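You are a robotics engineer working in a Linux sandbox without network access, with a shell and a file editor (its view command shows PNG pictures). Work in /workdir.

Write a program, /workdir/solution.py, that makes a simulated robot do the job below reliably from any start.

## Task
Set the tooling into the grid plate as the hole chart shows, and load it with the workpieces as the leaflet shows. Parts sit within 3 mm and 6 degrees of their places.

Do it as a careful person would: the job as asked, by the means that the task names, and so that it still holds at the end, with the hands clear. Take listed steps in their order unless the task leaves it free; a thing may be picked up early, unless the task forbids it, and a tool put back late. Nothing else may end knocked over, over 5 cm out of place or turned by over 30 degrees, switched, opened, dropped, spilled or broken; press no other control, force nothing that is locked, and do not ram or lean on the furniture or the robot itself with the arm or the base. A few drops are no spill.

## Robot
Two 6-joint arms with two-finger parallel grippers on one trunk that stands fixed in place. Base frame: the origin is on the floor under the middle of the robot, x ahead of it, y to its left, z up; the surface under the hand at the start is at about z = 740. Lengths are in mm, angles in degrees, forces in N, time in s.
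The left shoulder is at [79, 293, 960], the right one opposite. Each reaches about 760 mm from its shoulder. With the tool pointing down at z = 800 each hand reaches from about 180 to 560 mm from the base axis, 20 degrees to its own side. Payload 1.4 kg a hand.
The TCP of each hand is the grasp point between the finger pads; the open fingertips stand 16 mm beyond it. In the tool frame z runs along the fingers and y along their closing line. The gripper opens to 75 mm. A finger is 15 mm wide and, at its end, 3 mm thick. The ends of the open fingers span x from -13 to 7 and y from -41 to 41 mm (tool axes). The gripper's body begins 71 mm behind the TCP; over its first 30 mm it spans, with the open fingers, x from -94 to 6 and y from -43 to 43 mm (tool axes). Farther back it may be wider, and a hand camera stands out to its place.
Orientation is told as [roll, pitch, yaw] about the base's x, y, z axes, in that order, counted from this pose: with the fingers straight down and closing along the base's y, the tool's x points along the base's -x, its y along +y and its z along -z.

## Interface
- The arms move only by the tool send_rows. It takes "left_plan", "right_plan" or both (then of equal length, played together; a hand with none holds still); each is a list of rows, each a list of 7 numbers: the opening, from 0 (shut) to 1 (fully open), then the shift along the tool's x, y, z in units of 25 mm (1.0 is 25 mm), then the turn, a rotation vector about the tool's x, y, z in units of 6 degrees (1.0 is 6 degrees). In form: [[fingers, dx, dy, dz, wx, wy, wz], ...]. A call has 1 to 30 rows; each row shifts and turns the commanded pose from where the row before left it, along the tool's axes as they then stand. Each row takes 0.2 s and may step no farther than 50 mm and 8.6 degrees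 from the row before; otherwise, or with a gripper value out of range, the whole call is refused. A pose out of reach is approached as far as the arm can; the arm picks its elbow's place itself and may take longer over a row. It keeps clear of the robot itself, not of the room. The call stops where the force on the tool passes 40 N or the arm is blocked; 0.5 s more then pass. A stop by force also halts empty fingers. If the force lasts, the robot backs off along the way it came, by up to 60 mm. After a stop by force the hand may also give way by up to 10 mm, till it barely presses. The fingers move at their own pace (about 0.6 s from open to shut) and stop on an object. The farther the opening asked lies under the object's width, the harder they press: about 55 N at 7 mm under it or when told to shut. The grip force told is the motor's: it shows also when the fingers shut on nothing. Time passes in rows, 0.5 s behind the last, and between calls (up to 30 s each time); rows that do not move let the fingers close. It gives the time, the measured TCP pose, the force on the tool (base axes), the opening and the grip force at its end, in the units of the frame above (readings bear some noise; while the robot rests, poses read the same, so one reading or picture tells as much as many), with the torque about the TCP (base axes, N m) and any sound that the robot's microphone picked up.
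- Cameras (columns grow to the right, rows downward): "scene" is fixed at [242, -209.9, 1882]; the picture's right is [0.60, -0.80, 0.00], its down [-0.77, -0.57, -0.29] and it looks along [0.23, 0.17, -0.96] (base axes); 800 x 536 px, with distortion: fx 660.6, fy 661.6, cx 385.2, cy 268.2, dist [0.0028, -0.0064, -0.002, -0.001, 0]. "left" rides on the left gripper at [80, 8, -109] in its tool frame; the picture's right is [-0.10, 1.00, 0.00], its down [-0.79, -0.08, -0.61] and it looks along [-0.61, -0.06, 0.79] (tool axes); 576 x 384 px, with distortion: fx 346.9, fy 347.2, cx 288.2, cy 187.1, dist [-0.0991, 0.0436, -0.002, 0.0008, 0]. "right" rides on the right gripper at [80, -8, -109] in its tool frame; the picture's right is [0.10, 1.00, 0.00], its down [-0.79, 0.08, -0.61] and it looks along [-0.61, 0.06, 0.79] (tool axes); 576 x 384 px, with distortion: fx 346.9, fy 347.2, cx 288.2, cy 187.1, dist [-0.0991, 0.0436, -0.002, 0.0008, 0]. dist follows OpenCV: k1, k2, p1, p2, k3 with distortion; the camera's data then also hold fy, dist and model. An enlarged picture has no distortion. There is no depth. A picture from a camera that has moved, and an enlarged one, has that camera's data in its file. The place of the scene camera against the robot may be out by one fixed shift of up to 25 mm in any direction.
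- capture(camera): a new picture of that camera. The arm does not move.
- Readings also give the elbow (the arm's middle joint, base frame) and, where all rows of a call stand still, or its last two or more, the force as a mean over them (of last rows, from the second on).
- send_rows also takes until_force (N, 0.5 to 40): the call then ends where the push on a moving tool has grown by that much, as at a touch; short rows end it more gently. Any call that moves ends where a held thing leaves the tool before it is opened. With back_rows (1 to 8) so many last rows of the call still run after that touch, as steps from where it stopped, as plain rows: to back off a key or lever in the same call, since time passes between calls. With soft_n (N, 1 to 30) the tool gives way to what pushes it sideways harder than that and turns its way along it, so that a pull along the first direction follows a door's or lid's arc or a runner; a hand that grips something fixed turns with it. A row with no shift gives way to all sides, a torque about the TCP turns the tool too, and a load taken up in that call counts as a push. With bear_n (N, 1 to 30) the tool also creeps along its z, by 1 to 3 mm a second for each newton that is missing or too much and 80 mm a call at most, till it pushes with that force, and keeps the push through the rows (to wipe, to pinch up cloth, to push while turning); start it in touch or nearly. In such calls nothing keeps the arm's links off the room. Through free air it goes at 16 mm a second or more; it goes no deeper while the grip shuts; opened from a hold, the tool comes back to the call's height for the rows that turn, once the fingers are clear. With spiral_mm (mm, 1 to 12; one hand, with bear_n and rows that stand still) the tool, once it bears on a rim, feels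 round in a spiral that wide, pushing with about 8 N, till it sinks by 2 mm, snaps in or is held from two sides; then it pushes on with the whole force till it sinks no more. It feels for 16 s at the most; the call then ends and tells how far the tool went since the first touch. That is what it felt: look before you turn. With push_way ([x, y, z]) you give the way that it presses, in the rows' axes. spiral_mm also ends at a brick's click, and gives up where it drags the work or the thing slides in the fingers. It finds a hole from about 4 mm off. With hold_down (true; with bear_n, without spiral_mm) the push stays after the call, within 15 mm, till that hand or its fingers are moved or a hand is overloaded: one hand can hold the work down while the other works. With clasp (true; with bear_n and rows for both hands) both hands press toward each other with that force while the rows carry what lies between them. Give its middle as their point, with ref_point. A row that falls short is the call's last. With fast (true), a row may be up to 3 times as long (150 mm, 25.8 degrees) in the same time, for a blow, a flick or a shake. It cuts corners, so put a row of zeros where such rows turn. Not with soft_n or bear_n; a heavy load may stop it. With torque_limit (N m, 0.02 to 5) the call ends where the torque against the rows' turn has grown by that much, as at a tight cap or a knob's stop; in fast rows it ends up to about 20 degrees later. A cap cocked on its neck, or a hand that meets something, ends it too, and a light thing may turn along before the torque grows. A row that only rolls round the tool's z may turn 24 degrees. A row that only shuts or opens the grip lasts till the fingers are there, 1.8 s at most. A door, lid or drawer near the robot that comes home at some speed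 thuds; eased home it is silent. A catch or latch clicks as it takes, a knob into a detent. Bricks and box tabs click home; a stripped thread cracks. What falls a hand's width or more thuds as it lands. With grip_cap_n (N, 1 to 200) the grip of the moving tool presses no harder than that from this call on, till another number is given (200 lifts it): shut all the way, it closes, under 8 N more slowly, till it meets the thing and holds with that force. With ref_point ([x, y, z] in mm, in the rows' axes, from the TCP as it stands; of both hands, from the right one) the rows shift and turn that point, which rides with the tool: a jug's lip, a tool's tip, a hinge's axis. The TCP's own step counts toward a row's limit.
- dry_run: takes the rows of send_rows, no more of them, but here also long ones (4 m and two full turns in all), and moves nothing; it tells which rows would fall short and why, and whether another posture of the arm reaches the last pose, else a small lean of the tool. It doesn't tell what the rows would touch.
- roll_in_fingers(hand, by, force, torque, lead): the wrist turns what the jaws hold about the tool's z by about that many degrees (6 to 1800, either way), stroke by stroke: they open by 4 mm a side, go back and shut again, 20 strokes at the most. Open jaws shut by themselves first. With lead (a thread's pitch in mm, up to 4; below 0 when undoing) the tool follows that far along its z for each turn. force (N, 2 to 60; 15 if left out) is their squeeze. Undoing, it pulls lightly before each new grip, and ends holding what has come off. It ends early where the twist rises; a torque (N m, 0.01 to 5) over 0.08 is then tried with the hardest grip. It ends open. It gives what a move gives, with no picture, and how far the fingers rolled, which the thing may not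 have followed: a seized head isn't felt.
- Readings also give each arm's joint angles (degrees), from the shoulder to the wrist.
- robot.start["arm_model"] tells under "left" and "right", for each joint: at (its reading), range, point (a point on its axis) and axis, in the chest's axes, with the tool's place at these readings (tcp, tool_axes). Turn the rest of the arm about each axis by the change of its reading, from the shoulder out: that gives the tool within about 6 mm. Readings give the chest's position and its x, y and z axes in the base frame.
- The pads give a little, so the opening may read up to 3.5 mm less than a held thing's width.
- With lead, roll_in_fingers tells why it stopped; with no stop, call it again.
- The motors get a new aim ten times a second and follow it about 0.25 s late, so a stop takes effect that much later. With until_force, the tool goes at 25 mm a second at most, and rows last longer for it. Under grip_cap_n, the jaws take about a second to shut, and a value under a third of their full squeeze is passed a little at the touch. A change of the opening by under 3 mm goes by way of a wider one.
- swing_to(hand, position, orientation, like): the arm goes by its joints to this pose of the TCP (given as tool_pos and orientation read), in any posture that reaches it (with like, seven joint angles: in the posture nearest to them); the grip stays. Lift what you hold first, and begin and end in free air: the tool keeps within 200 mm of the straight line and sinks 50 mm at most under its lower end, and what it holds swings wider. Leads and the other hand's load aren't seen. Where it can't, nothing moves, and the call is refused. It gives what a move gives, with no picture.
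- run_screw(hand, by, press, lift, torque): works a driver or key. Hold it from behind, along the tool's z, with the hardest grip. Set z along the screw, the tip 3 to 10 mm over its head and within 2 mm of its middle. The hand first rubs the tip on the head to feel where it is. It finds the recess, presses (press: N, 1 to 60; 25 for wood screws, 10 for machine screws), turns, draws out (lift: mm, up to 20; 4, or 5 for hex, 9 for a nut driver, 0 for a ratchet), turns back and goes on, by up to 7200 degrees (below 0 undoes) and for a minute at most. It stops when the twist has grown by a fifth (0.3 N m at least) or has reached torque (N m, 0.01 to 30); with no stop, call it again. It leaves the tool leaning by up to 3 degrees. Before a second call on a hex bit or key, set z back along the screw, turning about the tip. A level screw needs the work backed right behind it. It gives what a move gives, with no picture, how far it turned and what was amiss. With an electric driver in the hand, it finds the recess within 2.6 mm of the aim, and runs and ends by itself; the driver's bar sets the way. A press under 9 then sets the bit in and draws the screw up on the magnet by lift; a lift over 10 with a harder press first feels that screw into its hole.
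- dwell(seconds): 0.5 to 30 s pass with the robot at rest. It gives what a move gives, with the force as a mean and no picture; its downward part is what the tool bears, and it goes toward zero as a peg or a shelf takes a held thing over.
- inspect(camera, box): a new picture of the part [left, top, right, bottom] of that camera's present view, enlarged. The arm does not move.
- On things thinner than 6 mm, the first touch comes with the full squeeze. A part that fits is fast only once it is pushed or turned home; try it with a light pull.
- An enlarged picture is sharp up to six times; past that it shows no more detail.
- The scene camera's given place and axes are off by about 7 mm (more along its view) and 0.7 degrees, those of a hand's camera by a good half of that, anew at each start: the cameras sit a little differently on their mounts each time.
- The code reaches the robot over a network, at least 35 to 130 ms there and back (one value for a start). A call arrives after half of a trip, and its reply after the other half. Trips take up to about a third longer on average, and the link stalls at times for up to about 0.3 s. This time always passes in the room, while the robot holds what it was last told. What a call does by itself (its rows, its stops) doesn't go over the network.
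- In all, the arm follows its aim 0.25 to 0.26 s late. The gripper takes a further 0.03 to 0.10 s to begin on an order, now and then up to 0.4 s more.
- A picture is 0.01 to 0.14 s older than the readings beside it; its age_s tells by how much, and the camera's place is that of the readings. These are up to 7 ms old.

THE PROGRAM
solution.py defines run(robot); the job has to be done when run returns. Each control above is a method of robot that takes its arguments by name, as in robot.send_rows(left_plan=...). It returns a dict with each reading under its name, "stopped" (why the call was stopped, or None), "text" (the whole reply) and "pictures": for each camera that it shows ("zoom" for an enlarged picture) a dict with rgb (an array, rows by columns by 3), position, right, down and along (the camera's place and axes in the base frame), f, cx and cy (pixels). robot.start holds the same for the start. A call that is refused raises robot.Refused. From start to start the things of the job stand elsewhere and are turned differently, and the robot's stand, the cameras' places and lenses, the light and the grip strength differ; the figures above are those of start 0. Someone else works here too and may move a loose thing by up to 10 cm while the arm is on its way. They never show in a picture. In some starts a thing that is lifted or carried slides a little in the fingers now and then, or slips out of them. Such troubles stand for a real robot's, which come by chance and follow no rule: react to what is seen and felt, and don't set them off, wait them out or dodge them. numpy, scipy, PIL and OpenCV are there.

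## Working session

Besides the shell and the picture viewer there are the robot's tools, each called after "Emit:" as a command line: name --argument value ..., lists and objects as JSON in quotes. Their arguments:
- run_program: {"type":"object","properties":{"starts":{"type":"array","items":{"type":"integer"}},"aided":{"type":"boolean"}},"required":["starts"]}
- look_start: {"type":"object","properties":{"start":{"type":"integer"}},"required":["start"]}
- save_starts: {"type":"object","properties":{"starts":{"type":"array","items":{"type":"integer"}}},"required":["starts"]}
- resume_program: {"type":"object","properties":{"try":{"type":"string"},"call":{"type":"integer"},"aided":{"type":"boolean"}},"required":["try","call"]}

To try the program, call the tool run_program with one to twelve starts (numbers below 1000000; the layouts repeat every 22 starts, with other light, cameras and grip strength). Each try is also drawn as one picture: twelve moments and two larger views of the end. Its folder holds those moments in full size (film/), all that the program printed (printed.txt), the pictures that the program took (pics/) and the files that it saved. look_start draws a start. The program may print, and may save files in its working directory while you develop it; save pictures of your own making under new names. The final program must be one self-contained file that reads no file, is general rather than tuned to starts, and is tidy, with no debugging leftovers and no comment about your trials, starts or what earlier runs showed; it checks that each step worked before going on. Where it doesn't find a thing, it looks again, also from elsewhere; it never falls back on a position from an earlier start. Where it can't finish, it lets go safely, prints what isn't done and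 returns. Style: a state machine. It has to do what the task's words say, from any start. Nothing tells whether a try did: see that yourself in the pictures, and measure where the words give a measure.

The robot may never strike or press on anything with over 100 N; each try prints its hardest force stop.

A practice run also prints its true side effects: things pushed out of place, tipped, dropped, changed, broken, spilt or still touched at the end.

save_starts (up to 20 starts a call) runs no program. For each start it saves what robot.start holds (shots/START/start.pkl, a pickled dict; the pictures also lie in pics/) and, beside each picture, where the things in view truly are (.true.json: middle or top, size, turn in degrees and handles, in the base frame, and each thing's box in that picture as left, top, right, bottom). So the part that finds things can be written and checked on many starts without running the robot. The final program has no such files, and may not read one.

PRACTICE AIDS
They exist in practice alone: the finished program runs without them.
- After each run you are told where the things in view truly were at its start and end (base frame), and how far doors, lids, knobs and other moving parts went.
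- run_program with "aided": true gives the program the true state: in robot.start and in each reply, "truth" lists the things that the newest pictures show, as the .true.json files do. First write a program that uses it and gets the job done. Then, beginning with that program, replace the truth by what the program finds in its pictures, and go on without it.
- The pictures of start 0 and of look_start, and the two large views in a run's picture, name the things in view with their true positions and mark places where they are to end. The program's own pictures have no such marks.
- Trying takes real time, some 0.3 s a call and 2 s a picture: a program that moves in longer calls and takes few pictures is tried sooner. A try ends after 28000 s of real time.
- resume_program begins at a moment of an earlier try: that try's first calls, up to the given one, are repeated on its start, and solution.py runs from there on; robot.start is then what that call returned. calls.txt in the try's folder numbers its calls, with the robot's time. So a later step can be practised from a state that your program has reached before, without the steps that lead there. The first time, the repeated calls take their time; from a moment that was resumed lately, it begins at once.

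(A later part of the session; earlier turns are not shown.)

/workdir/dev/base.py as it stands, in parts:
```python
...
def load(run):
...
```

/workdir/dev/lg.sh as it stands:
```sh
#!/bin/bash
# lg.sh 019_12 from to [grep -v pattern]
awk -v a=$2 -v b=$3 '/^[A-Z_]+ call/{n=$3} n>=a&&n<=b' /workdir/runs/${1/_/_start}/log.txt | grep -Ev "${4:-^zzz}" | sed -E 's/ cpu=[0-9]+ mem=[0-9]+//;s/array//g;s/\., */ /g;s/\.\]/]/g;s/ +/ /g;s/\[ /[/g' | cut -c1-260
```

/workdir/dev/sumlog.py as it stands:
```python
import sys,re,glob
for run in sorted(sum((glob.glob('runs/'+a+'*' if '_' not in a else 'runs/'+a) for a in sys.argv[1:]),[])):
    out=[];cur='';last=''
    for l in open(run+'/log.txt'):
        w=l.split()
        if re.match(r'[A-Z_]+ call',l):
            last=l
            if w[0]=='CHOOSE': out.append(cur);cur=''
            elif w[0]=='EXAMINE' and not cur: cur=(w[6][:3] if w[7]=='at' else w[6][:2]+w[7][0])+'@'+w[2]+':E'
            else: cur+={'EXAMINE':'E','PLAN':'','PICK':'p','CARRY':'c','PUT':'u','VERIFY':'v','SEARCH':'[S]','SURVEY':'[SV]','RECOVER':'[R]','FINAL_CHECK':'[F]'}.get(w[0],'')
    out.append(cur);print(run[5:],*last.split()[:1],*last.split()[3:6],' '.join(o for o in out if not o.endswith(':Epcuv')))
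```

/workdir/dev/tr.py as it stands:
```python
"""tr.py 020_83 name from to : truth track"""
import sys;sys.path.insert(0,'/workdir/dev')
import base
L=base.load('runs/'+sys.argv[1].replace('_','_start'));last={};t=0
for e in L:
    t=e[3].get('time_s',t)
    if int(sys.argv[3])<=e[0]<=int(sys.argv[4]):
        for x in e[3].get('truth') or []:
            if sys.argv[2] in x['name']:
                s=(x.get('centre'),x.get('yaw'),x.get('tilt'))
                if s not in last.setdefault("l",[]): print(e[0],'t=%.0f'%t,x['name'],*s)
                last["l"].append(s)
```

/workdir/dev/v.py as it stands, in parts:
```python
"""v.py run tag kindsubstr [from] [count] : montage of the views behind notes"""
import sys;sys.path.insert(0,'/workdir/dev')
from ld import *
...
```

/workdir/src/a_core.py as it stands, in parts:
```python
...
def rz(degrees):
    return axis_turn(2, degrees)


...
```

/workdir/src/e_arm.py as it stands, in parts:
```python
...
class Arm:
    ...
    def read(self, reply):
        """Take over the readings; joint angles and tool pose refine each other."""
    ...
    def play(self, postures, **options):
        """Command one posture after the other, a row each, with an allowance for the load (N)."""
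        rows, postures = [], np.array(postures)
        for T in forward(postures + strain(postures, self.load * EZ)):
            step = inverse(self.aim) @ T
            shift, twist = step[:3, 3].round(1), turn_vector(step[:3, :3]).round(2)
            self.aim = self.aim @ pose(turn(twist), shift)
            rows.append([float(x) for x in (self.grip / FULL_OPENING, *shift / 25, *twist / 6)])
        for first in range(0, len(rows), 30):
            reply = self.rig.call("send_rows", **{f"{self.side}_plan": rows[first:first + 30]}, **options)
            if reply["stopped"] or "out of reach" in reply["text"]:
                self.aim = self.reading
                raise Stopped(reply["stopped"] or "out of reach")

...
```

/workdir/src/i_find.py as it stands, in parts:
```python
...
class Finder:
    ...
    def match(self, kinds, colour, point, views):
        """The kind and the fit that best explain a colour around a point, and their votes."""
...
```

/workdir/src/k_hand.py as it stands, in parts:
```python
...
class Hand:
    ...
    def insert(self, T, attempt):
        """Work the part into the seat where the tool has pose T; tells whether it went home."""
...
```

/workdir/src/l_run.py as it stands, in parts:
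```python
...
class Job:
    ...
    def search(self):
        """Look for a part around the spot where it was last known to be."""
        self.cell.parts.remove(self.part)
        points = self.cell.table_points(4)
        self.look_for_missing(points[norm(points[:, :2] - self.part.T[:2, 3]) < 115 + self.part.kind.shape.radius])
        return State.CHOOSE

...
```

```bash
cd /workdir; python dev/sumlog.py 033
```

```text
033_start272 FINISH t=1668 cpu=333 mem=447 [SV][SV] sha@260:EpcuE veb@290:Epc[R][S] veb@337:EpcuEpcuv veb@394:E man@400:EpcuE veb@438:EpcuEpcuEpcuv [SV] [F]
033_start277 FINISH t=1330 cpu=266 mem=442 [SV] veb@184:Ep[R][S] veb@228:EpcuEpcucuv stu@357:EpcuEpcuv stu@420:EpcuEpcuv [F]
033_start278 FINISH t=1451 cpu=269 mem=426 [SV] man@372:EpE[S] man@425:EpcuEpcuEpcuv sha@550:EpcuvEpcuvE nam@616:EpcuvE[S] nam@680:Epcuuv [F]
033_start279 FINISH t=1173 cpu=154 mem=345 [SV] [F]
033_start280 FINISH t=1329 cpu=151 mem=354 [SV] veb@168:EpcuEpcuv veb@224:EpcuEpcuv nam@536:EpcuvEpcuv ork@726:EpcuEpEp[R][S] [F]
033_start281 FINISH t=1572 cpu=220 mem=433 [SV] sha@163:EpcuE man@383:EpcuEpcuv knn@482:EpcucuEpcuucuucuucuEpcuv nam@657:EpcuvEpcuv blr@735:Epc[R][S] [F]
033_start282 FINISH t=1284 cpu=127 mem=318 [SV] sha@443:EpcuEpcuv nam@495:EpcuvEpcuvEpcuv [F]
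033_start283 FINISH t=1034 cpu=111 mem=354 [SV] knn@397:EpcuEpcuv [F]
033_start284 FINISH t=1120 cpu=119 mem=335 [SV] sha@418:EpcuEpcuv nam@481:Epcuuv [F]
```

```bash
cd /workdir && F="settle\|align\|sight\|^P\|^CA\|^VE\|^EX\|^CH\|target"; dev/lg.sh 033_282 495 580 "$F" | cut -c1-150; echo; python dev/tr.py 033_282 nameplate 505 580 | cut -c1-90 | awk '$7<795'
```

```text
CHOOSE call 495 t=805 shaft at A6-D6
EXAMINE call 495 t=805 nameplate at A2-D3
 measure nameplate 0.81/0.80 [0.52 -303.4 19.9 ] [-0.29 -0.15 -1.04] tilt 1 2
PLAN call 500 t=819 nameplate at A2-D3
 plan 4.4 [('right', ([-38 62 40]), ([-8 61 -26 -28 41 100]), ([35 59 -25 -63 34 44]))] [4.44]
PICK call 500 t=819 nameplate at A2-D3
 settle [1.52 -1.21 0.95] load 0.0 +0.3
 sight 0.79 [2.26 -2.37 -2.52] 4 q3 -28
 align 1.93
 sight 0.79 [2.2 -3.2 -2.35] 1 q3 -28
 align 2.05
 sight 0.80 [2.4 -3.57 -2.01] 1 q3 -28
 align 1.56
 sight 0.80 [2.17 -3.46 -2.28] 1 q3 -28
 align 0.65
 glide [1.24 0.76 0.66] [-0.24 0.08 0.17] [0.4 0.7 2.7]
 opening 38.8 of 40
 glide [0.72 -0.47 3.34] [-0.1 0.07 -0.19] [0.5 0.3 -1.5]
CARRY call 514 t=841 nameplate at A2-D3
 hold 0.75 (first 0.75) [-0.54 -0.12 0.51 -0.1 0.07 0.1 ] opening 38.8
 target [-38. 62. 40] True 0.8
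PUT call 517 t=847 nameplate at A2-D3
 hold 0.75 (first 0.74) [-0.17 -0.05 0.24 0.08 -0.03 0.06] opening 38.8
 approach cost -2.4 way 1, reverse -1.6
 settle [-0.41 2.46 2.57] load 0.4 +0.2
 sight 0.84 [-0.75 0.53 -0.53] 1 q3 -27
 align 1.40
 sight 0.83 [0.33 -0.94 -0.67] 1 q3 -27
 align 1.32
 sight 0.83 [0.46 -1.21 -0.53] 1 q3 -27
 align 1.27
 sight 0.82 [0.66 -1.06 -0.22] 1 q3 -27
 align 0.60
 sight 0.82 [0.6 -1.08 -0.48] 1 q3 -27
 align 0.50
 glide [0.94 -0.53 -0.19] [0.14 -0.2 0.22] [3. 2.4 2.7]
 glide [3.01 -0.54 -0.92] [0.44 -0.63 0.23] [4. 1.7 4. ]
 glide [2.26 -1.26 1.49] [0.21 -0.3 0.15] [4. 2.3 6.3]
 glide [2.91 -1.84 4.6 ] [0.44 -0.48 -0.22] [0.4 0.7 7.8]
 glide [2.53 -2.37 3.14] [0.36 -0.58 -0.44] [1.7 1.4 9.6]
 hold 0.77 (first 0.75) [0.04 -0.01 -0.09 0.04 0.29 0.05] opening 38.8
 glide [2.64 -3.27 2.82] [0.16 -0.34 -0.48] [2.7 1.6 12. ]
 hold 0.76 (first 0.76) [0.07 0. -0.11 0.01 0.07 -0.03] opening 38.8
 INSERT nameplate 0 rise 2.2 [34. 59. -26. -63. 34. 44] True
 glide [-3.7 0.04 -6.34] [-0.56 0.84 -0. ] [-3.3 -2.2 -1.7]
VERIFY call 539 t=876 nameplate at A2-D3
 shown nameplate at A2-D3 0.61 [2.69 -3.2 6.35 1.31 0.01 -0.52]
EXAMINE call 540 t=876 nameplate at A2-D3
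 measure nameplate 0.77/0.77 [-34.26 61.23 46.05] [3.24 -1.27 6.55] tilt 180 2
PLAN call 544 t=883 nameplate at A2-D3
 plan 0.7 [('left', ([-38 62 40]), ([-24 53 -21 -41 -21 -65]), ([-24 53 -18 -44 -21 -64]))] [0.65]
PICK call 544 t=883 nameplate at A2-D3
 settle [-0.29 -0.17 0.14] load 0.0 -0.0
 sight 0.81 [0.18 0.68 -0.98] 1 q3 -24
 align -0.63
 glide [0.11 0.43 -0.42] [-0.1 -0.13 -0.04] [0.5 -0.9 1.3]
 opening 38.8 of 40
 glide [-1.22 -0.52 0.13] [0.02 -0.05 -0.33] [-1. 0.7 -2.3]
CARRY call 554 t=909 nameplate at A2-D3
 hold 0.79 (first 0.78) [0.29 -1. -0.72 -0.05 -0.06 0.05] opening 38.8
 target [-38. 62. 40] True 0.6
PUT call 557 t=911 nameplate at A2-D3
 hold 0.77 (first 0.76) [0.01 0.02 -0.04 -0.19 0.01 0.05] opening 38.8
 approach cost -2.4 way 1, reverse -1.6
 settle [0.46 0.65 0.99] load 0.4 +0.3
 sight 0.83 [0.37 1.89 -1.52] 1 q3 -21
 align -0.97
 sight 0.81 [0.45 1.87 -0.88] 1 q3 -21
 align -0.97
 sight 0.80 [0.42 1.39 -0.98] 1 q3 -21
 align -0.57
 sight 0.83 [0.02 0.87 -0.74] 1 q3 -21
 align 0.81
 sight 0.81 [-0.19 0.83 -0.86] 1 q3 -21
 align 0.85
 sight 0.83 [-0.26 0.75 -0.95] 1 q3 -21
 align 0.79
 glide [-0.56 -0.73 -0.67] [-0.14 0.04 -0.18] [1.9 -0.9 2.6]
 glide [1.26 -0.73 -0.98] [-0.26 -0.24 -0.19] [4.2 -1.9 3.6]
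 glide [-0.01 -0.91 1.65] [-0. -0.1 -0.24] [4.6 -1.3 5.9]
 glide [-0.12 -1.3 1.89] [-0.02 -0.26 -0.48] [-1. 1.4 7.5]
 glide [-0.3 -1.57 1.49] [0.17 0.18 -0.73] [-0.4 0.1 8.5]
 hold 0.69 (first 0.52) [-0.33 -0.01 -0.18 0.56 4.75 -0.36] opening 38.8
 glide [-0.68 -1.57 1.24] [0.02 -0.2 -0.87] [5.5 -2.8 10.1]
 hold 0.74 (first 0.72) [-0.02 0. -0.05 0.24 0.17 -0.1 ] opening 38.8
 INSERT nameplate 0 rise 1.8 [-24. 53. -19. -43. -21. -65] True
 glide [-1.8 -0.31 -2.09] [0.31 0.72 0.01] [4.6 -2.1 -1.5]

505 t=831 blank nameplate [529.0, -282.0, 761.0] -88.0 0
513 t=838 blank nameplate [530.0, -282.0, 762.0] -88.0 0
519 t=851 blank nameplate [493.0, 79.0, 791.0] -90.0 1
525 t=855 blank nameplate [492.0, 79.0, 791.0] -90.0 1
527 t=856 blank nameplate [492.0, 80.0, 791.0] -90.0 1
529 t=858 blank nameplate [494.0, 81.0, 786.0] -90.0 0
530 t=860 blank nameplate [494.0, 81.0, 787.0] -90.0 1
531 t=863 blank nameplate [495.0, 81.0, 786.0] -90.0 0
532 t=865 blank nameplate [495.0, 81.0, 787.0] -90.0 1
533 t=867 blank nameplate [495.0, 81.0, 786.0] -90.0 1
537 t=873 blank nameplate [496.0, 81.0, 787.0] -90.0 0
538 t=874 blank nameplate [495.0, 81.0, 786.0] -91.0 0
559 t=915 blank nameplate [496.0, 83.0, 793.0] -90.0 0
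561 t=916 blank nameplate [495.0, 83.0, 792.0] -90.0 0
565 t=918 blank nameplate [494.0, 82.0, 792.0] -90.0 0
567 t=920 blank nameplate [495.0, 81.0, 792.0] -90.0 0
569 t=921 blank nameplate [494.0, 81.0, 792.0] -90.0 0
572 t=924 blank nameplate [495.0, 81.0, 787.0] -90.0 0
573 t=926 blank nameplate [495.0, 82.0, 787.0] -90.0 1
574 t=929 blank nameplate [494.0, 82.0, 786.0] -90.0 1
575 t=931 blank nameplate [494.0, 82.0, 783.0] -90.0 5
576 t=933 blank nameplate [494.0, 81.0, 783.0] -91.0 5
580 t=938 blank nameplate [494.0, 81.0, 784.0] -91.0 5
```

```bash
cd /workdir && cat > dev/ins_stats.py <<'E'
import sys,glob,re,collections,numpy as np
S=collections.defaultdict(collections.Counter);rows=[]
num=lambda s:[float(x) for x in re.findall(r'-?\d+\.\d*(?:e-?\d+)?',s)]
for f in sorted(sum((glob.glob('runs/%s*/log.txt'%p) for p in sys.argv[2:]),[])):
    L=open(f,errors='ignore').read().split('\n')
    for i,l in enumerate(L):
        m=re.match(r'  INSERT (.*) (\d+) rise (\S+) (\[.*\]) (\w+)',l)
        if not m: continue
        k=m[1].split()[-1];res='miss'
        if m[5]=='True':
            nx=[x for x in L[i+1:i+6] if x[:1].isupper()]
            res='stop' if not nx[0].startswith('VERIFY') else 'ok' if nx[1].startswith('CHOOSE') else 'false'
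            if res=='false':
                nx=[x for x in L[i+1:i+12] if x[:1].isupper()]
                if nx[2].startswith('CHOOSE'): res='ok2'
        S[k][res]+=1
        j=max(j for j in range(i) if L[j].startswith('  approach'))
        g=[num(x)[:3] for x in L[j:i] if x.startswith('  glide')]
        if k==sys.argv[1] and len(g)>3: rows.append((res,f[5:-8].replace('_start','_'),m[2],m[3],'way',re.search(r'way (-?\d)',L[j])[1],np.round(g[0][:2],1),np.round(g[1][:2],1),np.round(g[2][:2],1),np.array(num(m[4]))[[2,3,4]].astype(int)))
for k,v in S.items(): print(k,dict(v))
for r in sorted(rows,key=lambda r:r[0]):
    if r[0] not in('ok','ok2'): print(*r)
ok=[r for r in rows if r[0]=='ok']
if ok: print('ok',len(ok),[(np.mean([r[k]*[int(r[5]),1] for r in ok],0).round(1),np.std([r[k]*[int(r[5]),1] for r in ok],0).round(1)) for k in(6,7,8)],np.percentile([float(r[3]) for r in ok],[0,10,50,90,100]))
E
python dev/ins_stats.py nameplate 028 029 03
```

```text
block {'ok': 104, 'miss': 3}
stud {'ok': 211, 'stop': 2, 'ok2': 1}
mandrel {'ok': 105, 'stop': 8, 'miss': 2}
nest {'ok': 52, 'miss': 5, 'ok2': 1}
nameplate {'ok': 51, 'false': 10, 'miss': 7, 'ok2': 1}
ring {'ok': 104, 'ok2': 1}
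knob {'ok': 154, 'ok2': 5}
false 028_160 0 -0.2 way 1 [ 0.6 -0.4] [ 1.6 -0.3] [ 1.6 -2. ] [-28 -75  41]
false 029_215 1 0.7 way 1 [0.1 0. ] [ 0.4 -0.1] [-0.1 -1.3] [-42 -42  50]
false 029_222 0 1.5 way 1 [ 2.7 -0.5] [ 4.4 -1. ] [ 2.7 -1.2] [-10 -36   4]
false 029_228 0 0.7 way 1 [ 1.2 -0.4] [ 2.4 -0.4] [1.7 1.3] [-19 -61  53]
false 030_261 0 3.0 way 1 [-1.1 -0.1] [ 0.9 -0.2] [ 0.3 -1.2] [-25 -65  36]
false 033_278 0 -0.1 way 1 [-0.6  0.6] [0.4 0.2] [-0.9  0. ] [-46 -54  36]
false 033_280 0 0.5 way 1 [-0.6  0.1] [ 2.2 -0.1] [ 0.9 -0.3] [-33 -68  38]
false 033_281 0 2.1 way 1 [ 1.7 -0. ] [ 1.5 -0.5] [ 2.1 -1. ] [-38 -46  48]
false 033_282 0 2.2 way 1 [ 0.9 -0.5] [ 3.  -0.5] [ 2.3 -1.3] [-26 -63  34]
false 033_282 0 1.8 way 1 [-0.6 -0.7] [ 1.3 -0.7] [-0.  -0.9] [-19 -43 -21]
miss 028_184 0 5.6 way 1 [ 0.4 -0. ] [2.3 0.2] [ 2.3 -0.5] [-20 -59  50]
miss 029_215 0 5.6 way 1 [ 1.5 -0.6] [ 0.6 -1.8] [ 0.5 -2.6] [-45 -38  50]
miss 029_237 0 3.5 way 1 [ 0.2 -0.7] [ 1.  -1.2] [ 0.3 -1.2] [-43 -40  50]
miss 029_237 1 4.0 way 1 [ 2.2 -0.7] [ 2.4 -1.4] [ 2.5 -2.4] [-41 -42  49]
miss 029_237 2 5.7 way 1 [ 0.2 -0.3] [-1.8 -0.8] [-0.  -1.8] [-49 -36  51]
miss 033_278 0 5.7 way 1 [ 0.3 -0.3] [ 1.9 -0.9] [ 1.1 -1.8] [-16 -59 -53]
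miss 033_284 0 3.6 way 1 [-1. -0.] [-2.1 -0. ] [-0.4 -0.1] [ -9 -34 -51]
ok 51 [(array([-1.3, -0.1]), array([1.9, 0.4])), (array([-0.4, -0.1]), array([1.4, 0.6])), (array([-1. , -0.6]), array([1.3, 0.9]))] [-3.8 -2.2 -1.1 -0.3  1.2]
```

```bash
cd /workdir && cat > dev/np_err.py <<'E'
import sys,re;sys.path.insert(0,'/workdir/dev')
from v import *
np.set_printoptions(precision=1,suppress=True,linewidth=200,floatmode='fixed',sign=' ')
num=lambda s:[float(x) for x in re.findall(r'-?\d+\.\d*(?:e-?\d+)?',s)]
out=[]
for run in sorted(sum((glob.glob('runs/%s*'%p) for p in sys.argv[1:]),[])):
    T=open(run+'/log.txt',errors='ignore').read().split('\n');ins=[]
    for i,l in enumerate(T):
        m=re.match(r'  INSERT nameplate (\d+) rise (\S+) (\[.*\]) (\w+)',l)
        if m:
            j=max(j for j in range(i) if T[j].startswith('  approach'));k=max(k for k in range(j) if T[k].startswith('PUT'))
            ins.append((int(T[k].split()[2]),[num(x)[:3] for x in T[j:i] if x.startswith('  glide')],num(m[3]),float(m[2])))
    if not ins: continue
    L=[e for e in base.load(run) if e[1]!='note']
    for n,g,q,rise in ins:
        k=next(k for k in range(n,len(L)) if all(e[1]=='send_rows' for e in L[k:k+4]) and L[k-1][1]=='inspect')
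        st=[x['centre'] for e in L[max(0,k-200):] for x in e[3].get('truth') or [] if 'stud' in x['name'] and x['centre'][2]==768]
        st=np.array(st);goal=(np.percentile(st,15,0)+np.percentile(st,85,0))/2*[1,1,0]+[0,0,779]
        tr=[next(((np.array(x['centre'])-goal)@rz(q[0]) for x in e[3]['truth'] if 'namepl' in x['name']),np.full(3,np.nan)) for e in L[k:k+4]]
        yaw=[(x['yaw']%180)-90 for x in L[k][3]['truth'] if 'namepl' in x['name']]
        out.append((run[5:].replace('_start','_'),np.array(q),np.array(tr),np.array(g[:4])+[[2,0,7],[-1.2,0,7],[0,0,4],[0,0,0]],yaw))
pickle.dump(out,open('/tmp/np.pkl','wb'))
for r,q,tr,g,yaw in out:
    if tr[3,2]>1.5: print(r,q[[0,2,4,5]].astype(int),'true',tr[0],tr[1],tr[3],'est',g[0],g[1],yaw)
for ok in (1,0):
  for s in (1,-1):
    o=[x for x in out if (x[2][3,2]<=1.5)==ok and x[1][5]*s>0]
    if o: print(ok,s,len(o),*[('true',np.nanmean([x[2][k] for x in o],0),np.nanstd([x[2][k] for x in o],0),'err',np.nanmean([x[2][k]-x[3][k] for x in o],0),np.nanstd([x[2][k]-x[3][k] for x in o],0)) for k in (0,1)],sep='\n   ')
E
python dev/np_err.py 028 029 03 | sed 's/array//g'
```

```text
028_160 [ 36 -28  41  37] true [ 3.1 -1.7  8.0] [ 1.7 -1.9  8.0] [ 3.1 -1.7  8.0] est [ 2.5 -0.4  6.9] [ 0.4 -0.3  7.0] [0.0]
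028_184 [ 15 -20  50  62] true [ 4.2 -1.6  8.0] [ 3.3 -1.4  8.0] [ 4.2 -1.6  8.0] est [ 2.4 -0.0  6.6] [ 1.1  0.1  6.5] [0.0]
028_207 [ 21 -25  43  59] true [ 0.5 -2.9  7.0] [-0.4 -2.5  7.0] [ 0.9 -1.9  7.0] est [-0.8 -0.0  5.4] [-1.5 -0.1  5.1] [0.0]
029_215 [ 17 -45  50  61] true [ 2.6 -3.4  8.0] [ 0.4 -3.8  8.0] [ 1.7 -3.1  8.0] est [ 3.5 -0.6  7.5] [-0.6 -1.8  6.4] [0.0]
029_215 [ 17 -42  50  60] true [ 2.0 -2.2  8.0] [ 0.7 -2.8  8.0] [ 1.7 -3.1  8.0] est [ 2.1  0.0  7.1] [-0.8 -0.1  6.3] [0.0]
029_222 [   9  -10    4 -102] true [ 2.5  0.1  8.0] [ 2.5  0.1  8.0] [ 1.6  0.3  6.0] est [ 4.7 -0.5  7.3] [ 3.2 -1.0  7.0] [0.0]
029_228 [ 14 -19  53  59] true [ 3.0 -2.3  8.0] [ 1.1 -1.8  8.0] [ 1.3 -0.8  5.0] est [ 3.2 -0.4  7.4] [ 1.2 -0.3  6.7] [0.0]
029_237 [ 17 -43  50  62] true [-0.3 -2.5  8.0] [-0.5 -3.5  8.0] [-0.3 -2.5  8.0] est [ 2.1 -0.7  6.5] [-0.2 -1.2  6.0] [0.0]
029_237 [ 17 -41  49  61] true [ 1.7 -3.1  8.0] [ 0.4 -3.8  8.0] [ 1.1 -5.0  8.0] est [ 4.2 -0.7  6.6] [ 1.2 -1.4  5.9] [0.0]
029_237 [ 17 -49  51  63] true [-3.4 -2.6  8.0] [-2.5 -2.9  8.0] [ 1.4 -4.1  8.0] est [ 2.2 -0.3  7.2] [-3.0 -0.8  6.4] [0.0]
030_258 [ 38 -31  36  42] true [-2.7 -1.0  8.0] [-4.1 -1.2  8.0] [-2.7 -1.0  8.0] est [-0.1 -0.3  5.5] [-1.8 -0.3  5.2] [0.0]
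030_260 [ 35 -26  32  43] true [ 1.8 -1.8  8.0] [ 0.9 -1.3  7.0] [ 1.8 -1.8  7.0] est [ 0.8 -0.0  5.2] [-0.3 -0.1  4.7] [0.0]
030_261 [ 34 -25  36  46] true [ 1.8 -1.8  8.0] [ 1.8 -1.8  8.0] [ 1.8 -1.8  8.0] est [ 0.9 -0.1  4.8] [-0.3 -0.2  4.4] [0.0]
033_272 [ 15 -19  50  61] true [ 2.3 -1.1  8.0] [ 0.4 -0.6  8.0] [ 0.6  0.4  2.0] est [ 3.8  0.2  7.1] [ 1.7  0.3  7.3] [0.0]
033_278 [ 31 -46  36  45] true [ 2.4 -0.9  8.0] [ 1.0 -1.2  7.0] [ 4.3  0.3  7.0] est [ 1.4  0.7  5.6] [-0.8  0.1  4.0] [0.0]
033_278 [-12 -16 -53 -68] true [ 0.7  3.7  8.0] [-0.2  3.5  8.0] [-0.0  2.5  8.0] est [ 2.3 -0.3  7.6] [ 0.7 -0.9  7.0] [1.0]
033_278 [-12 -17 -55 -69] true [ 0.9  2.8  9.0] [ 0.9  2.8  9.0] [ 1.6 -0.2  5.0] est [ 2.3  0.6  9.5] [ 1.9  0.4  8.5] [1.0]
033_279 [ 22 -25  41  58] true [ 2.1 -1.4  8.0] [-1.0 -1.2  8.0] [-1.2  1.0  6.0] est [ 2.1  0.1  5.0] [-1.7  0.0  5.1] [0.0]
033_280 [ 38 -33  38  41] true [ 1.7 -1.9  8.0] [ 0.9 -1.3  7.0] [ 3.7 -1.0  7.0] est [ 1.4  0.1  4.7] [ 1.0 -0.1  4.0] [0.0]
033_281 [ 18 -38  48  58] true [ 4.1 -1.9  8.0] [ 2.2 -1.2  8.0] [ 4.1 -1.9  8.0] est [ 3.7 -0.1  6.9] [ 0.3 -0.5  6.5] [0.0]
033_282 [ 34 -26  34  44] true [ 0.4 -2.1  7.0] [ 0.4 -2.1  8.0] [ 1.2 -2.6  8.0] est [ 2.9 -0.5  6.8] [ 1.8 -0.5  6.1] [0.0]
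033_282 [-24 -19 -21 -65] true [  1.6   0.2  13.0] [ 2.9 -0.4  8.0] [ 1.6  0.2  7.0] est [ 1.4 -0.7  6.3] [ 0.1 -0.7  6.0] [0.0]
033_282 [-15  -7 -22 106] true [-1.6  0.1  7.0] [-1.6  0.1  8.0] [-1.3 -0.9  7.0] est [-2.4 -0.3  5.6] [-2.9 -0.2  5.5] [0.0]
033_284 [   7   -9  -51 -104] true [ 1.8  2.3  8.0] [-1.2  2.7  8.0] [ 0.8  2.4  8.0] est [ 1.0 -0.0  6.3] [-3.3 -0.0  6.1] [0.0]
1
   1
   34
   ('true', ([ 0.1, -1.2,  5.1]), ([ 1.3,  0.8,  2.9]), 'err', ([-0.6, -1.1,  1.5]), ([ 1.4,  0.8,  2.2]))
   ('true', ([-1.5, -0.8,  2.1]), ([ 1.0,  0.7,  2.5]), 'err', ([-0.0, -0.7,  1.7]), ([ 1.3,  0.7,  0.6]))
1
   -1
   11
   ('true', ([ 0.7,  0.6,  5.6]), ([ 1.5,  1.1,  2.4]), 'err', ([-0.4,  0.8,  1.5]), ([ 1.1,  0.9,  0.6]))
   ('true', ([-1.5,  0.8,  2.6]), ([ 1.0,  1.4,  2.6]), 'err', ([ 0.8,  0.8,  1.9]), ([ 1.1,  0.9,  0.6]))
0
   1
   19
   ('true', ([ 1.4, -1.9,  7.8]), ([ 2.0,  0.8,  0.4]), 'err', ([-0.5, -1.7,  1.6]), ([ 1.8,  0.7,  0.9]))
   ('true', ([ 0.3, -1.9,  7.8]), ([ 1.7,  1.0,  0.4]), 'err', ([ 0.5, -1.5,  2.0]), ([ 1.3,  0.7,  0.7]))
0
   -1
   5
   ('true', ([ 1.5,  1.8,  9.2]), ([ 0.6,  1.4,  1.9]), 'err', ([-0.8,  2.0,  1.8]), ([ 1.1,  1.2,  2.5]))
   ('true', ([ 1.0,  1.7,  8.2]), ([ 1.6,  1.6,  0.4]), 'err', ([ 0.5,  2.2,  1.3]), ([ 1.6,  1.4,  0.6]))
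```

```bash
cd /workdir && ls && wc -l src/*.py
```

```text
__pycache__
bak
dev
pics
runs
shots
solution.py
src
start0
   259 src/a_core.py
   160 src/b_shapes.py
   141 src/c_view.py
   112 src/d_fit.py
   164 src/e_arm.py
   120 src/f_space.py
   233 src/g_plan.py
   230 src/h_cell.py
   243 src/i_find.py
   162 src/j_job.py
   270 src/k_hand.py
   282 src/l_run.py
  2376 total
```

```bash
cd /workdir && cat src/k_hand.py
```

```text
from j_job import *  # dev
# -------------------------------------------------------------------- handling

NO_PUSH, STRAIGHTEST = np.zeros(3), -56

# By a kind's last word: its weight (N), how deep it sinks into its seat, how far it
# leans to catch the seat's rim and how far from the seat it first touches down.
SEATING = {"block": (2.8, PIN, 12, 5), "stud": (0.5, PIN, 12, 5), "mandrel": (0.6, PIN, 12, 5),
           "nest": (1.2, PIN, 12, 5), "shaft": (3.0, 0, 0, 0), "nameplate": (0.4, 7, 0, 2),
           "ring": (1.0, 12, 0, 2), "knob": (0.5, 7, 12, 5)}

# A known body, how far off it may appear, the support that shows it, and what to enlarge with which margin.
Landmark = collections.namedtuple("Landmark", "body spread proof points margin")


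class Hand:
    """Fine moves of an arm with one part, corrected by the arm's own camera.

    The first joint turns smoothly, so it sets the sideways position.  The others stick
    and slip, so along the arm's plane a part is dragged until its seat catches it.
    """

    def __init__(self, cell, arm, part):
        self.cell, self.arm, self.part = cell, arm, part
        self.weight, self.depth, self.lean, self.run_up = SEATING[part.kind.name.split()[-1]]
        self.point, self.correction, self.push = PAD, pose(), NO_PUSH
        self.hold, self.width = None, 0.0

    @property
    def tool(self):
        return self.correction @ self.arm.tool

    @property
    def gripping(self):
        return self.arm.grip == 0 and 2.5 < self.arm.opening < self.width + 4

    def angles(self, T):
        """The posture for a tool pose, or the nearest one in which the elbow is still steady."""
        q = self.arm.model.angles(inverse(self.correction) @ T)
        return q + np.maximum(STRAIGHTEST - q[..., 2:3], 0) * [0, -0.488, 1, -0.512, 0, 0]

    def miss(self, T):
        return apply(T, self.point) - apply(self.tool, self.point)

    def sideways(self, q):
        return unit(self.arm.model.base[:3, :3] @ rz(q[0] + self.arm.model.zeros[0])[:, 1] * [1, 1, 0])

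    def travel(self, T, way):
        """Go to a posture some way above a tool pose."""
        self.correction = pose()
        q = self.angles(shifted(T, way * HOVER + np.outer([22, 12, 0], EZ)))
        fine = (joint_room(q) > 2) & (q[:, 2] > -50) | [False, False, True]
        self.cell.park(self.cell.rig.other(self.arm))
        if self.hold is None:
            self.cell.go(self.arm, q[fine][0])
        else:
            self.cell.go(self.arm, q[fine][0], self.part, (self.part.kind.shape, self.hold))
        self.arm.anchor()

    def settle(self, T):
        """Shake the joints onto a pose, and learn the load from how far they stay under it."""
        arm, q, self.push = self.arm, self.angles(T), NO_PUSH
        shake = np.outer(np.linspace(1.6, 0.6, 8) * (-1) ** np.arange(8), arm.FRICTION)
        arm.play([*arm.steps([q], 12), *(q + shake), q])
        per_newton = strain(q, EZ)
        REC.say("  settle", self.miss(T), "load %.1f %+.1f" % (arm.load, (q - arm.q) @ per_newton / (per_newton @ per_newton)))  # dev
        arm.load += np.clip(0.7 * (q - arm.q) @ per_newton / (per_newton @ per_newton), -1, 1)

    def glide(self, T, rows, push=NO_PUSH, shake=0.0, in_plane=True):
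        """Move the point straight to where T has it, against the joints' friction and with a push (N)."""
        arm, tip = self.arm, pose(p=self.point)
        twist, side = difference(T @ tip, self.tool @ tip), self.sideways(arm.q)
        if in_plane:
            twist = np.concatenate([twist[:3] - side * (side @ twist[:3]), side * (side @ twist[3:])])
        path = np.array([nudged(self.tool @ tip, twist * share) for share in np.linspace(0, 1, rows)])
        q = self.angles(path @ inverse(tip)) - arm.slack
        q += np.clip((q[-1] - q[0]) / 0.25, -1, 1) * arm.drag
        q += strain(q, np.linspace(self.push, push, rows) @ arm.model.base[:3, :3], self.point)
        q += shake * np.outer((-1) ** np.arange(rows), arm.FRICTION)
        self.push = push
        arm.play([*arm.steps(q[:1]), *q[1:]])
        REC.say("  glide", np.array([np.cross(side, EZ), side, EZ]) @ -self.miss(T), difference(self.tool, T)[3:], arm.force)  # dev

    def relax(self):
        self.push, self.arm.load = NO_PUSH, 0.0
        self.arm.move(self.arm.q, speed=15.0)

    def sight(self, landmark):
        """Correct the tool's pose by a picture of a landmark; tells whether that showed."""
        shape, T = landmark.body
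        view = self.cell.rig.look(self.arm.side, landmark.points, landmark.margin)
        view.doubt = 0.02
        others = [other for other in self.cell.things(self.part) if other[0] is not shape]
        if self.hold is not None:
            others.append((self.part.kind.shape, self.arm.tool @ self.hold))
        fits = []
        for size in np.linspace(0, 3, 12):
            guess = nudged(inverse(self.correction) @ T, self.cell.random.normal(0, size, 6) @ landmark.spread ** 0.5)
            fits.append(Fit(shape, guess, landmark.spread, [view], others, (4, 2, 1)))
            if fits[-1].support > SURE:
                break
        fit = max(fits, key=lambda fit: fit.support)
        REC.say("  sight %.2f" % fit.support, difference(T, fit.T)[:3], len(fits), "q3 %.0f" % self.arm.q[2])  # dev
        REC.note(tag="sight", k=self.part.kind.name, T=fit.T) if shape is self.part.kind.shape else 0  # dev
        if fit.support > landmark.proof:
            self.correction = T @ inverse(fit.T)
        return fit.support > landmark.proof

    def swivel(self, distance, onward):
        """Shift the point sideways with the first joint; onward if it last turned the same way."""
        arm, q = self.arm, self.arm.commanded
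        step = np.degrees(distance / norm(apply(arm.reading, self.point)[:2]))
        q[0] = q[0] + 0.8 * step if onward else arm.q[0] + np.sign(step) * arm.FRICTION[0] + step
        arm.play([(arm.commanded + q) / 2, q])

    def align(self, T, tolerance, landmark):
        """Bring the point into the arm's plane through its place in T; tells whether the landmark showed."""
        last = 0.0
        for _ in range(6):
            seen = self.sight(landmark)
            distance = self.miss(T) @ self.sideways(self.arm.q)
            REC.say("  align %.2f" % distance)  # dev
            if abs(distance) < tolerance or not seen and self.hold is None:
                break
            self.swivel(distance, distance * last > 0)
            last = distance
        return seen

    def align_on_plate(self, T):
        """Align by the plate's holes or, where the nest hides them, by the nest."""
        spot = np.append(apply(T, self.point)[:2], PLATE_TOP - PIN)
        under = [(shape, place) for shape, place in self.cell.things(self.part)
                 if shape is PLATE or shape is NEST and (abs(apply(inverse(place), spot)) < shape.half)[:2].all()]
        self.align(T, 0.5, Landmark(under[-1], spread_of(1, 1, 1, 0.15, 0.15, 0.15), SURE,
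                                    spot, 28 + self.part.kind.shape.radius / 2))

    @property
    def part_as_landmark(self):
        return Landmark(self.part.body, spread_of(1.5, 1.5, 1, 0.1, 0.1, 0.1), 0.42 if self.part.failures else 0.48,
                        apply(self.part.T, self.part.kind.shape.corners), 14)

    def reach_for(self, T, opening):
        """Hover over a grasp; tells whether the part is still seen there."""
        hover = shifted(T, upward(T) * HOVER)
        self.arm.grip = opening
        self.travel(T, upward(T))
        self.settle(hover)
        return self.align(hover, 1.5, self.part_as_landmark)

    def grip(self, T, grasp, width):
        """Sink onto a grasp, a low one till the fingertips touch, and shut; tells whether the part is held.

        A stretched arm is not where it is read, so it looks again after each move.  Fingers
        that are cramped by something else come closer together once they are around the part.
        """
        balls = hand_at(T, self.arm.opening, FINGERTIPS)
        wide, narrow = gaps_to(self.cell.things(self.part), np.array([balls, hand_at(T, width + 3, FINGERTIPS)]), 2)
        low = (balls[:, 2] - balls[:, 3] - self.cell.ground(balls[:, :3])).min() < 3
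        cramped, stretched, self.width = (narrow - wide).max() > 1.2, self.angles(T)[2] < -40, width
        for round_, rows in enumerate((18, 6, 8, 6, 8, 6) if stretched else (9, 4, 4, 4)):
            self.glide(shifted(T, -(2.5 if low else 0.3) * upward(T)), rows, in_plane=False)
            if stretched:
                self.sight(self.part_as_landmark)
            if cramped and (round_ or norm(self.miss(T)) < 6):
                self.arm.grip, cramped = width + 3, False
                REC.say("  narrowed")  # dev
            elif norm(self.miss(T)) < 2.8 and self.miss(T)[2] > -1:
                break
        if max(stretched * self.miss(T) @ T[:3, 2], norm(self.miss(T)) - 7) > 3 + self.part.failures / 2:
            return False
        hold = shifted(inverse(grasp), self.miss(T) @ T[:3, :3] * [1, 0, 1])
        self.relax()
        self.arm.set_grip(0)
        REC.say("  opening %.1f of %.0f" % (self.arm.opening, width))  # dev
        if self.gripping:
            self.hold, self.width = hold, self.arm.opening + 1
        return self.gripping

    def lift(self, height):
        self.push, self.arm.load = NO_PUSH, self.weight
        self.glide(shifted(self.tool, height * EZ), 10, shake=0.7)

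    def look_at_hold(self):
        """Measure how the part lies in the fingers; tells by how much (mm) that has changed."""
        arm, kind, shape, before = self.arm, self.part.kind, self.part.kind.shape, self.hold
        view = self.cell.rig.look(arm.side, apply(arm.tool @ before, shape.corners), 12)
        view.doubt, axes, options = 0.05, np.kron(np.eye(2), arm.tool[:3, :3]), []
        for cocking in (0.7, 5, 0.7, 5, 0.7):
            spread = axes @ spread_of(2, 1, 2, cocking, 4, cocking) @ axes.T
            likely_holds = itertools.cycle([before, *kind.squeezed(before), self.hold])
            for size, likely in zip(np.linspace(0, 1, 36), likely_holds):
                guess = nudged(likely, self.cell.random.normal(0, size, 6) * [6, 0, 6, 2 * cocking, 20, cocking])
                fit = Fit(shape, arm.tool @ guess, spread, [view], reaches=(3.5 + cocking, 3, 1.5, 1))
                hold = inverse(arm.tool) @ fit.T
                change = norm(apply(hold, shape.corners) - apply(before, shape.corners)).max()
                misfit = np.clip(abs(kind.dent(hold, arm.opening) - 0.6) - 1, 0, 3)
                options.append((fit.support - 0.007 * min(change, 18) - 0.008 * cocking - misfit / 10, change, hold))
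            worth, change, self.hold = max(options, key=lambda option: option[0])
            if worth > SURE + 0.04:
                break
        self.part.support = worth
        REC.say("  hold %.2f (first %.2f)" % (worth, options[0][0]), difference(self.hold, before), "opening %.1f" % arm.opening)  # dev
        REC.note(tag="held", k=self.part.kind.name, T=arm.tool @ self.hold)  # dev
        return change

    def approaches(self, T):
        """The ways into the seat that leave room: (leading point, tool pose at the rim, run-up)."""
        kind, seated = self.part.kind, T @ self.hold
        side, bodies = self.sideways(self.angles(T)), self.cell.obstacles(self.part)
        bottom = apply(seated, kind.shape.corners)[:, 2].min()
        tips = apply(seated, kind.pins) if len(kind.pins) else np.array([[*seated[:2, 3], bottom]])
        options = []
        for share, way in itertools.product((1, 0.7, 0.4, 0), (1, -1)):
            R, run_up = turn(-side * way * share * self.lean), np.cross(side, EZ) * way * self.run_up
            lead = tips[np.argmin(tips @ R[2])]
            rim = pose(R, lead + self.depth * EZ) @ shifted(T, -lead)
            q = self.arm.model.angles(shifted(rim, np.outer([1.3, -0.4], run_up)))
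            room = np.minimum(clearance(self.arm, q, self.width, bodies, 3), joint_room(q)).min()
            stretch = max(-49 - q[:, 2].min(), 0)
            options.append((3 - room + stretch / 4 - 2 * share - 0.35 * way, way, apply(inverse(T), lead), rim, run_up))
        options.sort(key=lambda option: option[0])
        reverse = next(option for option in options if option[1] != options[0][1])
        REC.say("  approach cost %.1f way %d, reverse %.1f" % (*options[0][:2], reverse[0]))  # dev
        return [option[2:] for option in (options[0], options[0], reverse) if option[0] < options[0][0] + 2.5]

    def insert(self, T, attempt):
        """Work the part into the seat where the tool has pose T; tells whether it went home."""
        approaches = self.approaches(T)
        self.point, rim, run_up = approaches[attempt % len(approaches)]
        aside = self.sideways(self.arm.q) * (0, 0, 0, 1.3, -1.3)[attempt % 5]
        start = shifted(rim, run_up + aside + 8 * EZ)
        self.settle(start)
        self.align_on_plate(start)
        self.glide(shifted(rim, run_up), 5, -1.5 * EZ)
        self.glide(shifted(rim, -0.6 * run_up), 10, -4 * EZ - 0.4 * run_up)
        self.glide(shifted(T, (self.depth - 3) * EZ), 10, -5 * EZ, 1.0)
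        seated = T @ self.hold
        for force in (5, 8, 11):
            self.glide(T, 8, -force * EZ, 1.0)
            if force > 5:
                self.look_at_hold()
            rise = (self.tool @ self.hold - seated)[2, 3]
            if not 1.2 < rise < self.depth - 1.5:
                break
        home = rise < 3 and norm(self.miss(T)[:2]) < 7
        REC.say("  INSERT", self.part.kind.name, attempt, "rise %.1f" % rise, self.arm.q.round(), home)  # dev
        if not home:
            self.relax()
            self.lift(self.depth + 16 - rise)
        return home

    def below(self):
        """The pose of the held part on the ground right under it."""
        T = self.tool @ self.hold
        return resting(self.part.kind.shape, T[:3, :3], [*T[:2, 3], self.cell.ground(T[:3, 3])])

    def set_down(self, T):
        """Lower the part until it touches the ground, about where the tool has pose T."""
        self.point = self.hold[:3, 3]
        self.settle(shifted(T, 15 * EZ))
        if self.cell.ground(apply(T, self.point)) > 0:
            self.align_on_plate(shifted(T, 15 * EZ))
        self.glide(T, 8)
        self.glide(self.tool, 4, -(0.7 + self.weight / 2) * EZ)

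    def release(self, opening):
        self.relax()
        self.hold, self.point = None, PAD
        self.arm.set_grip(opening)
        self.glide(shifted(self.tool, upward(self.tool) * HOVER), 8, in_plane=False)
```

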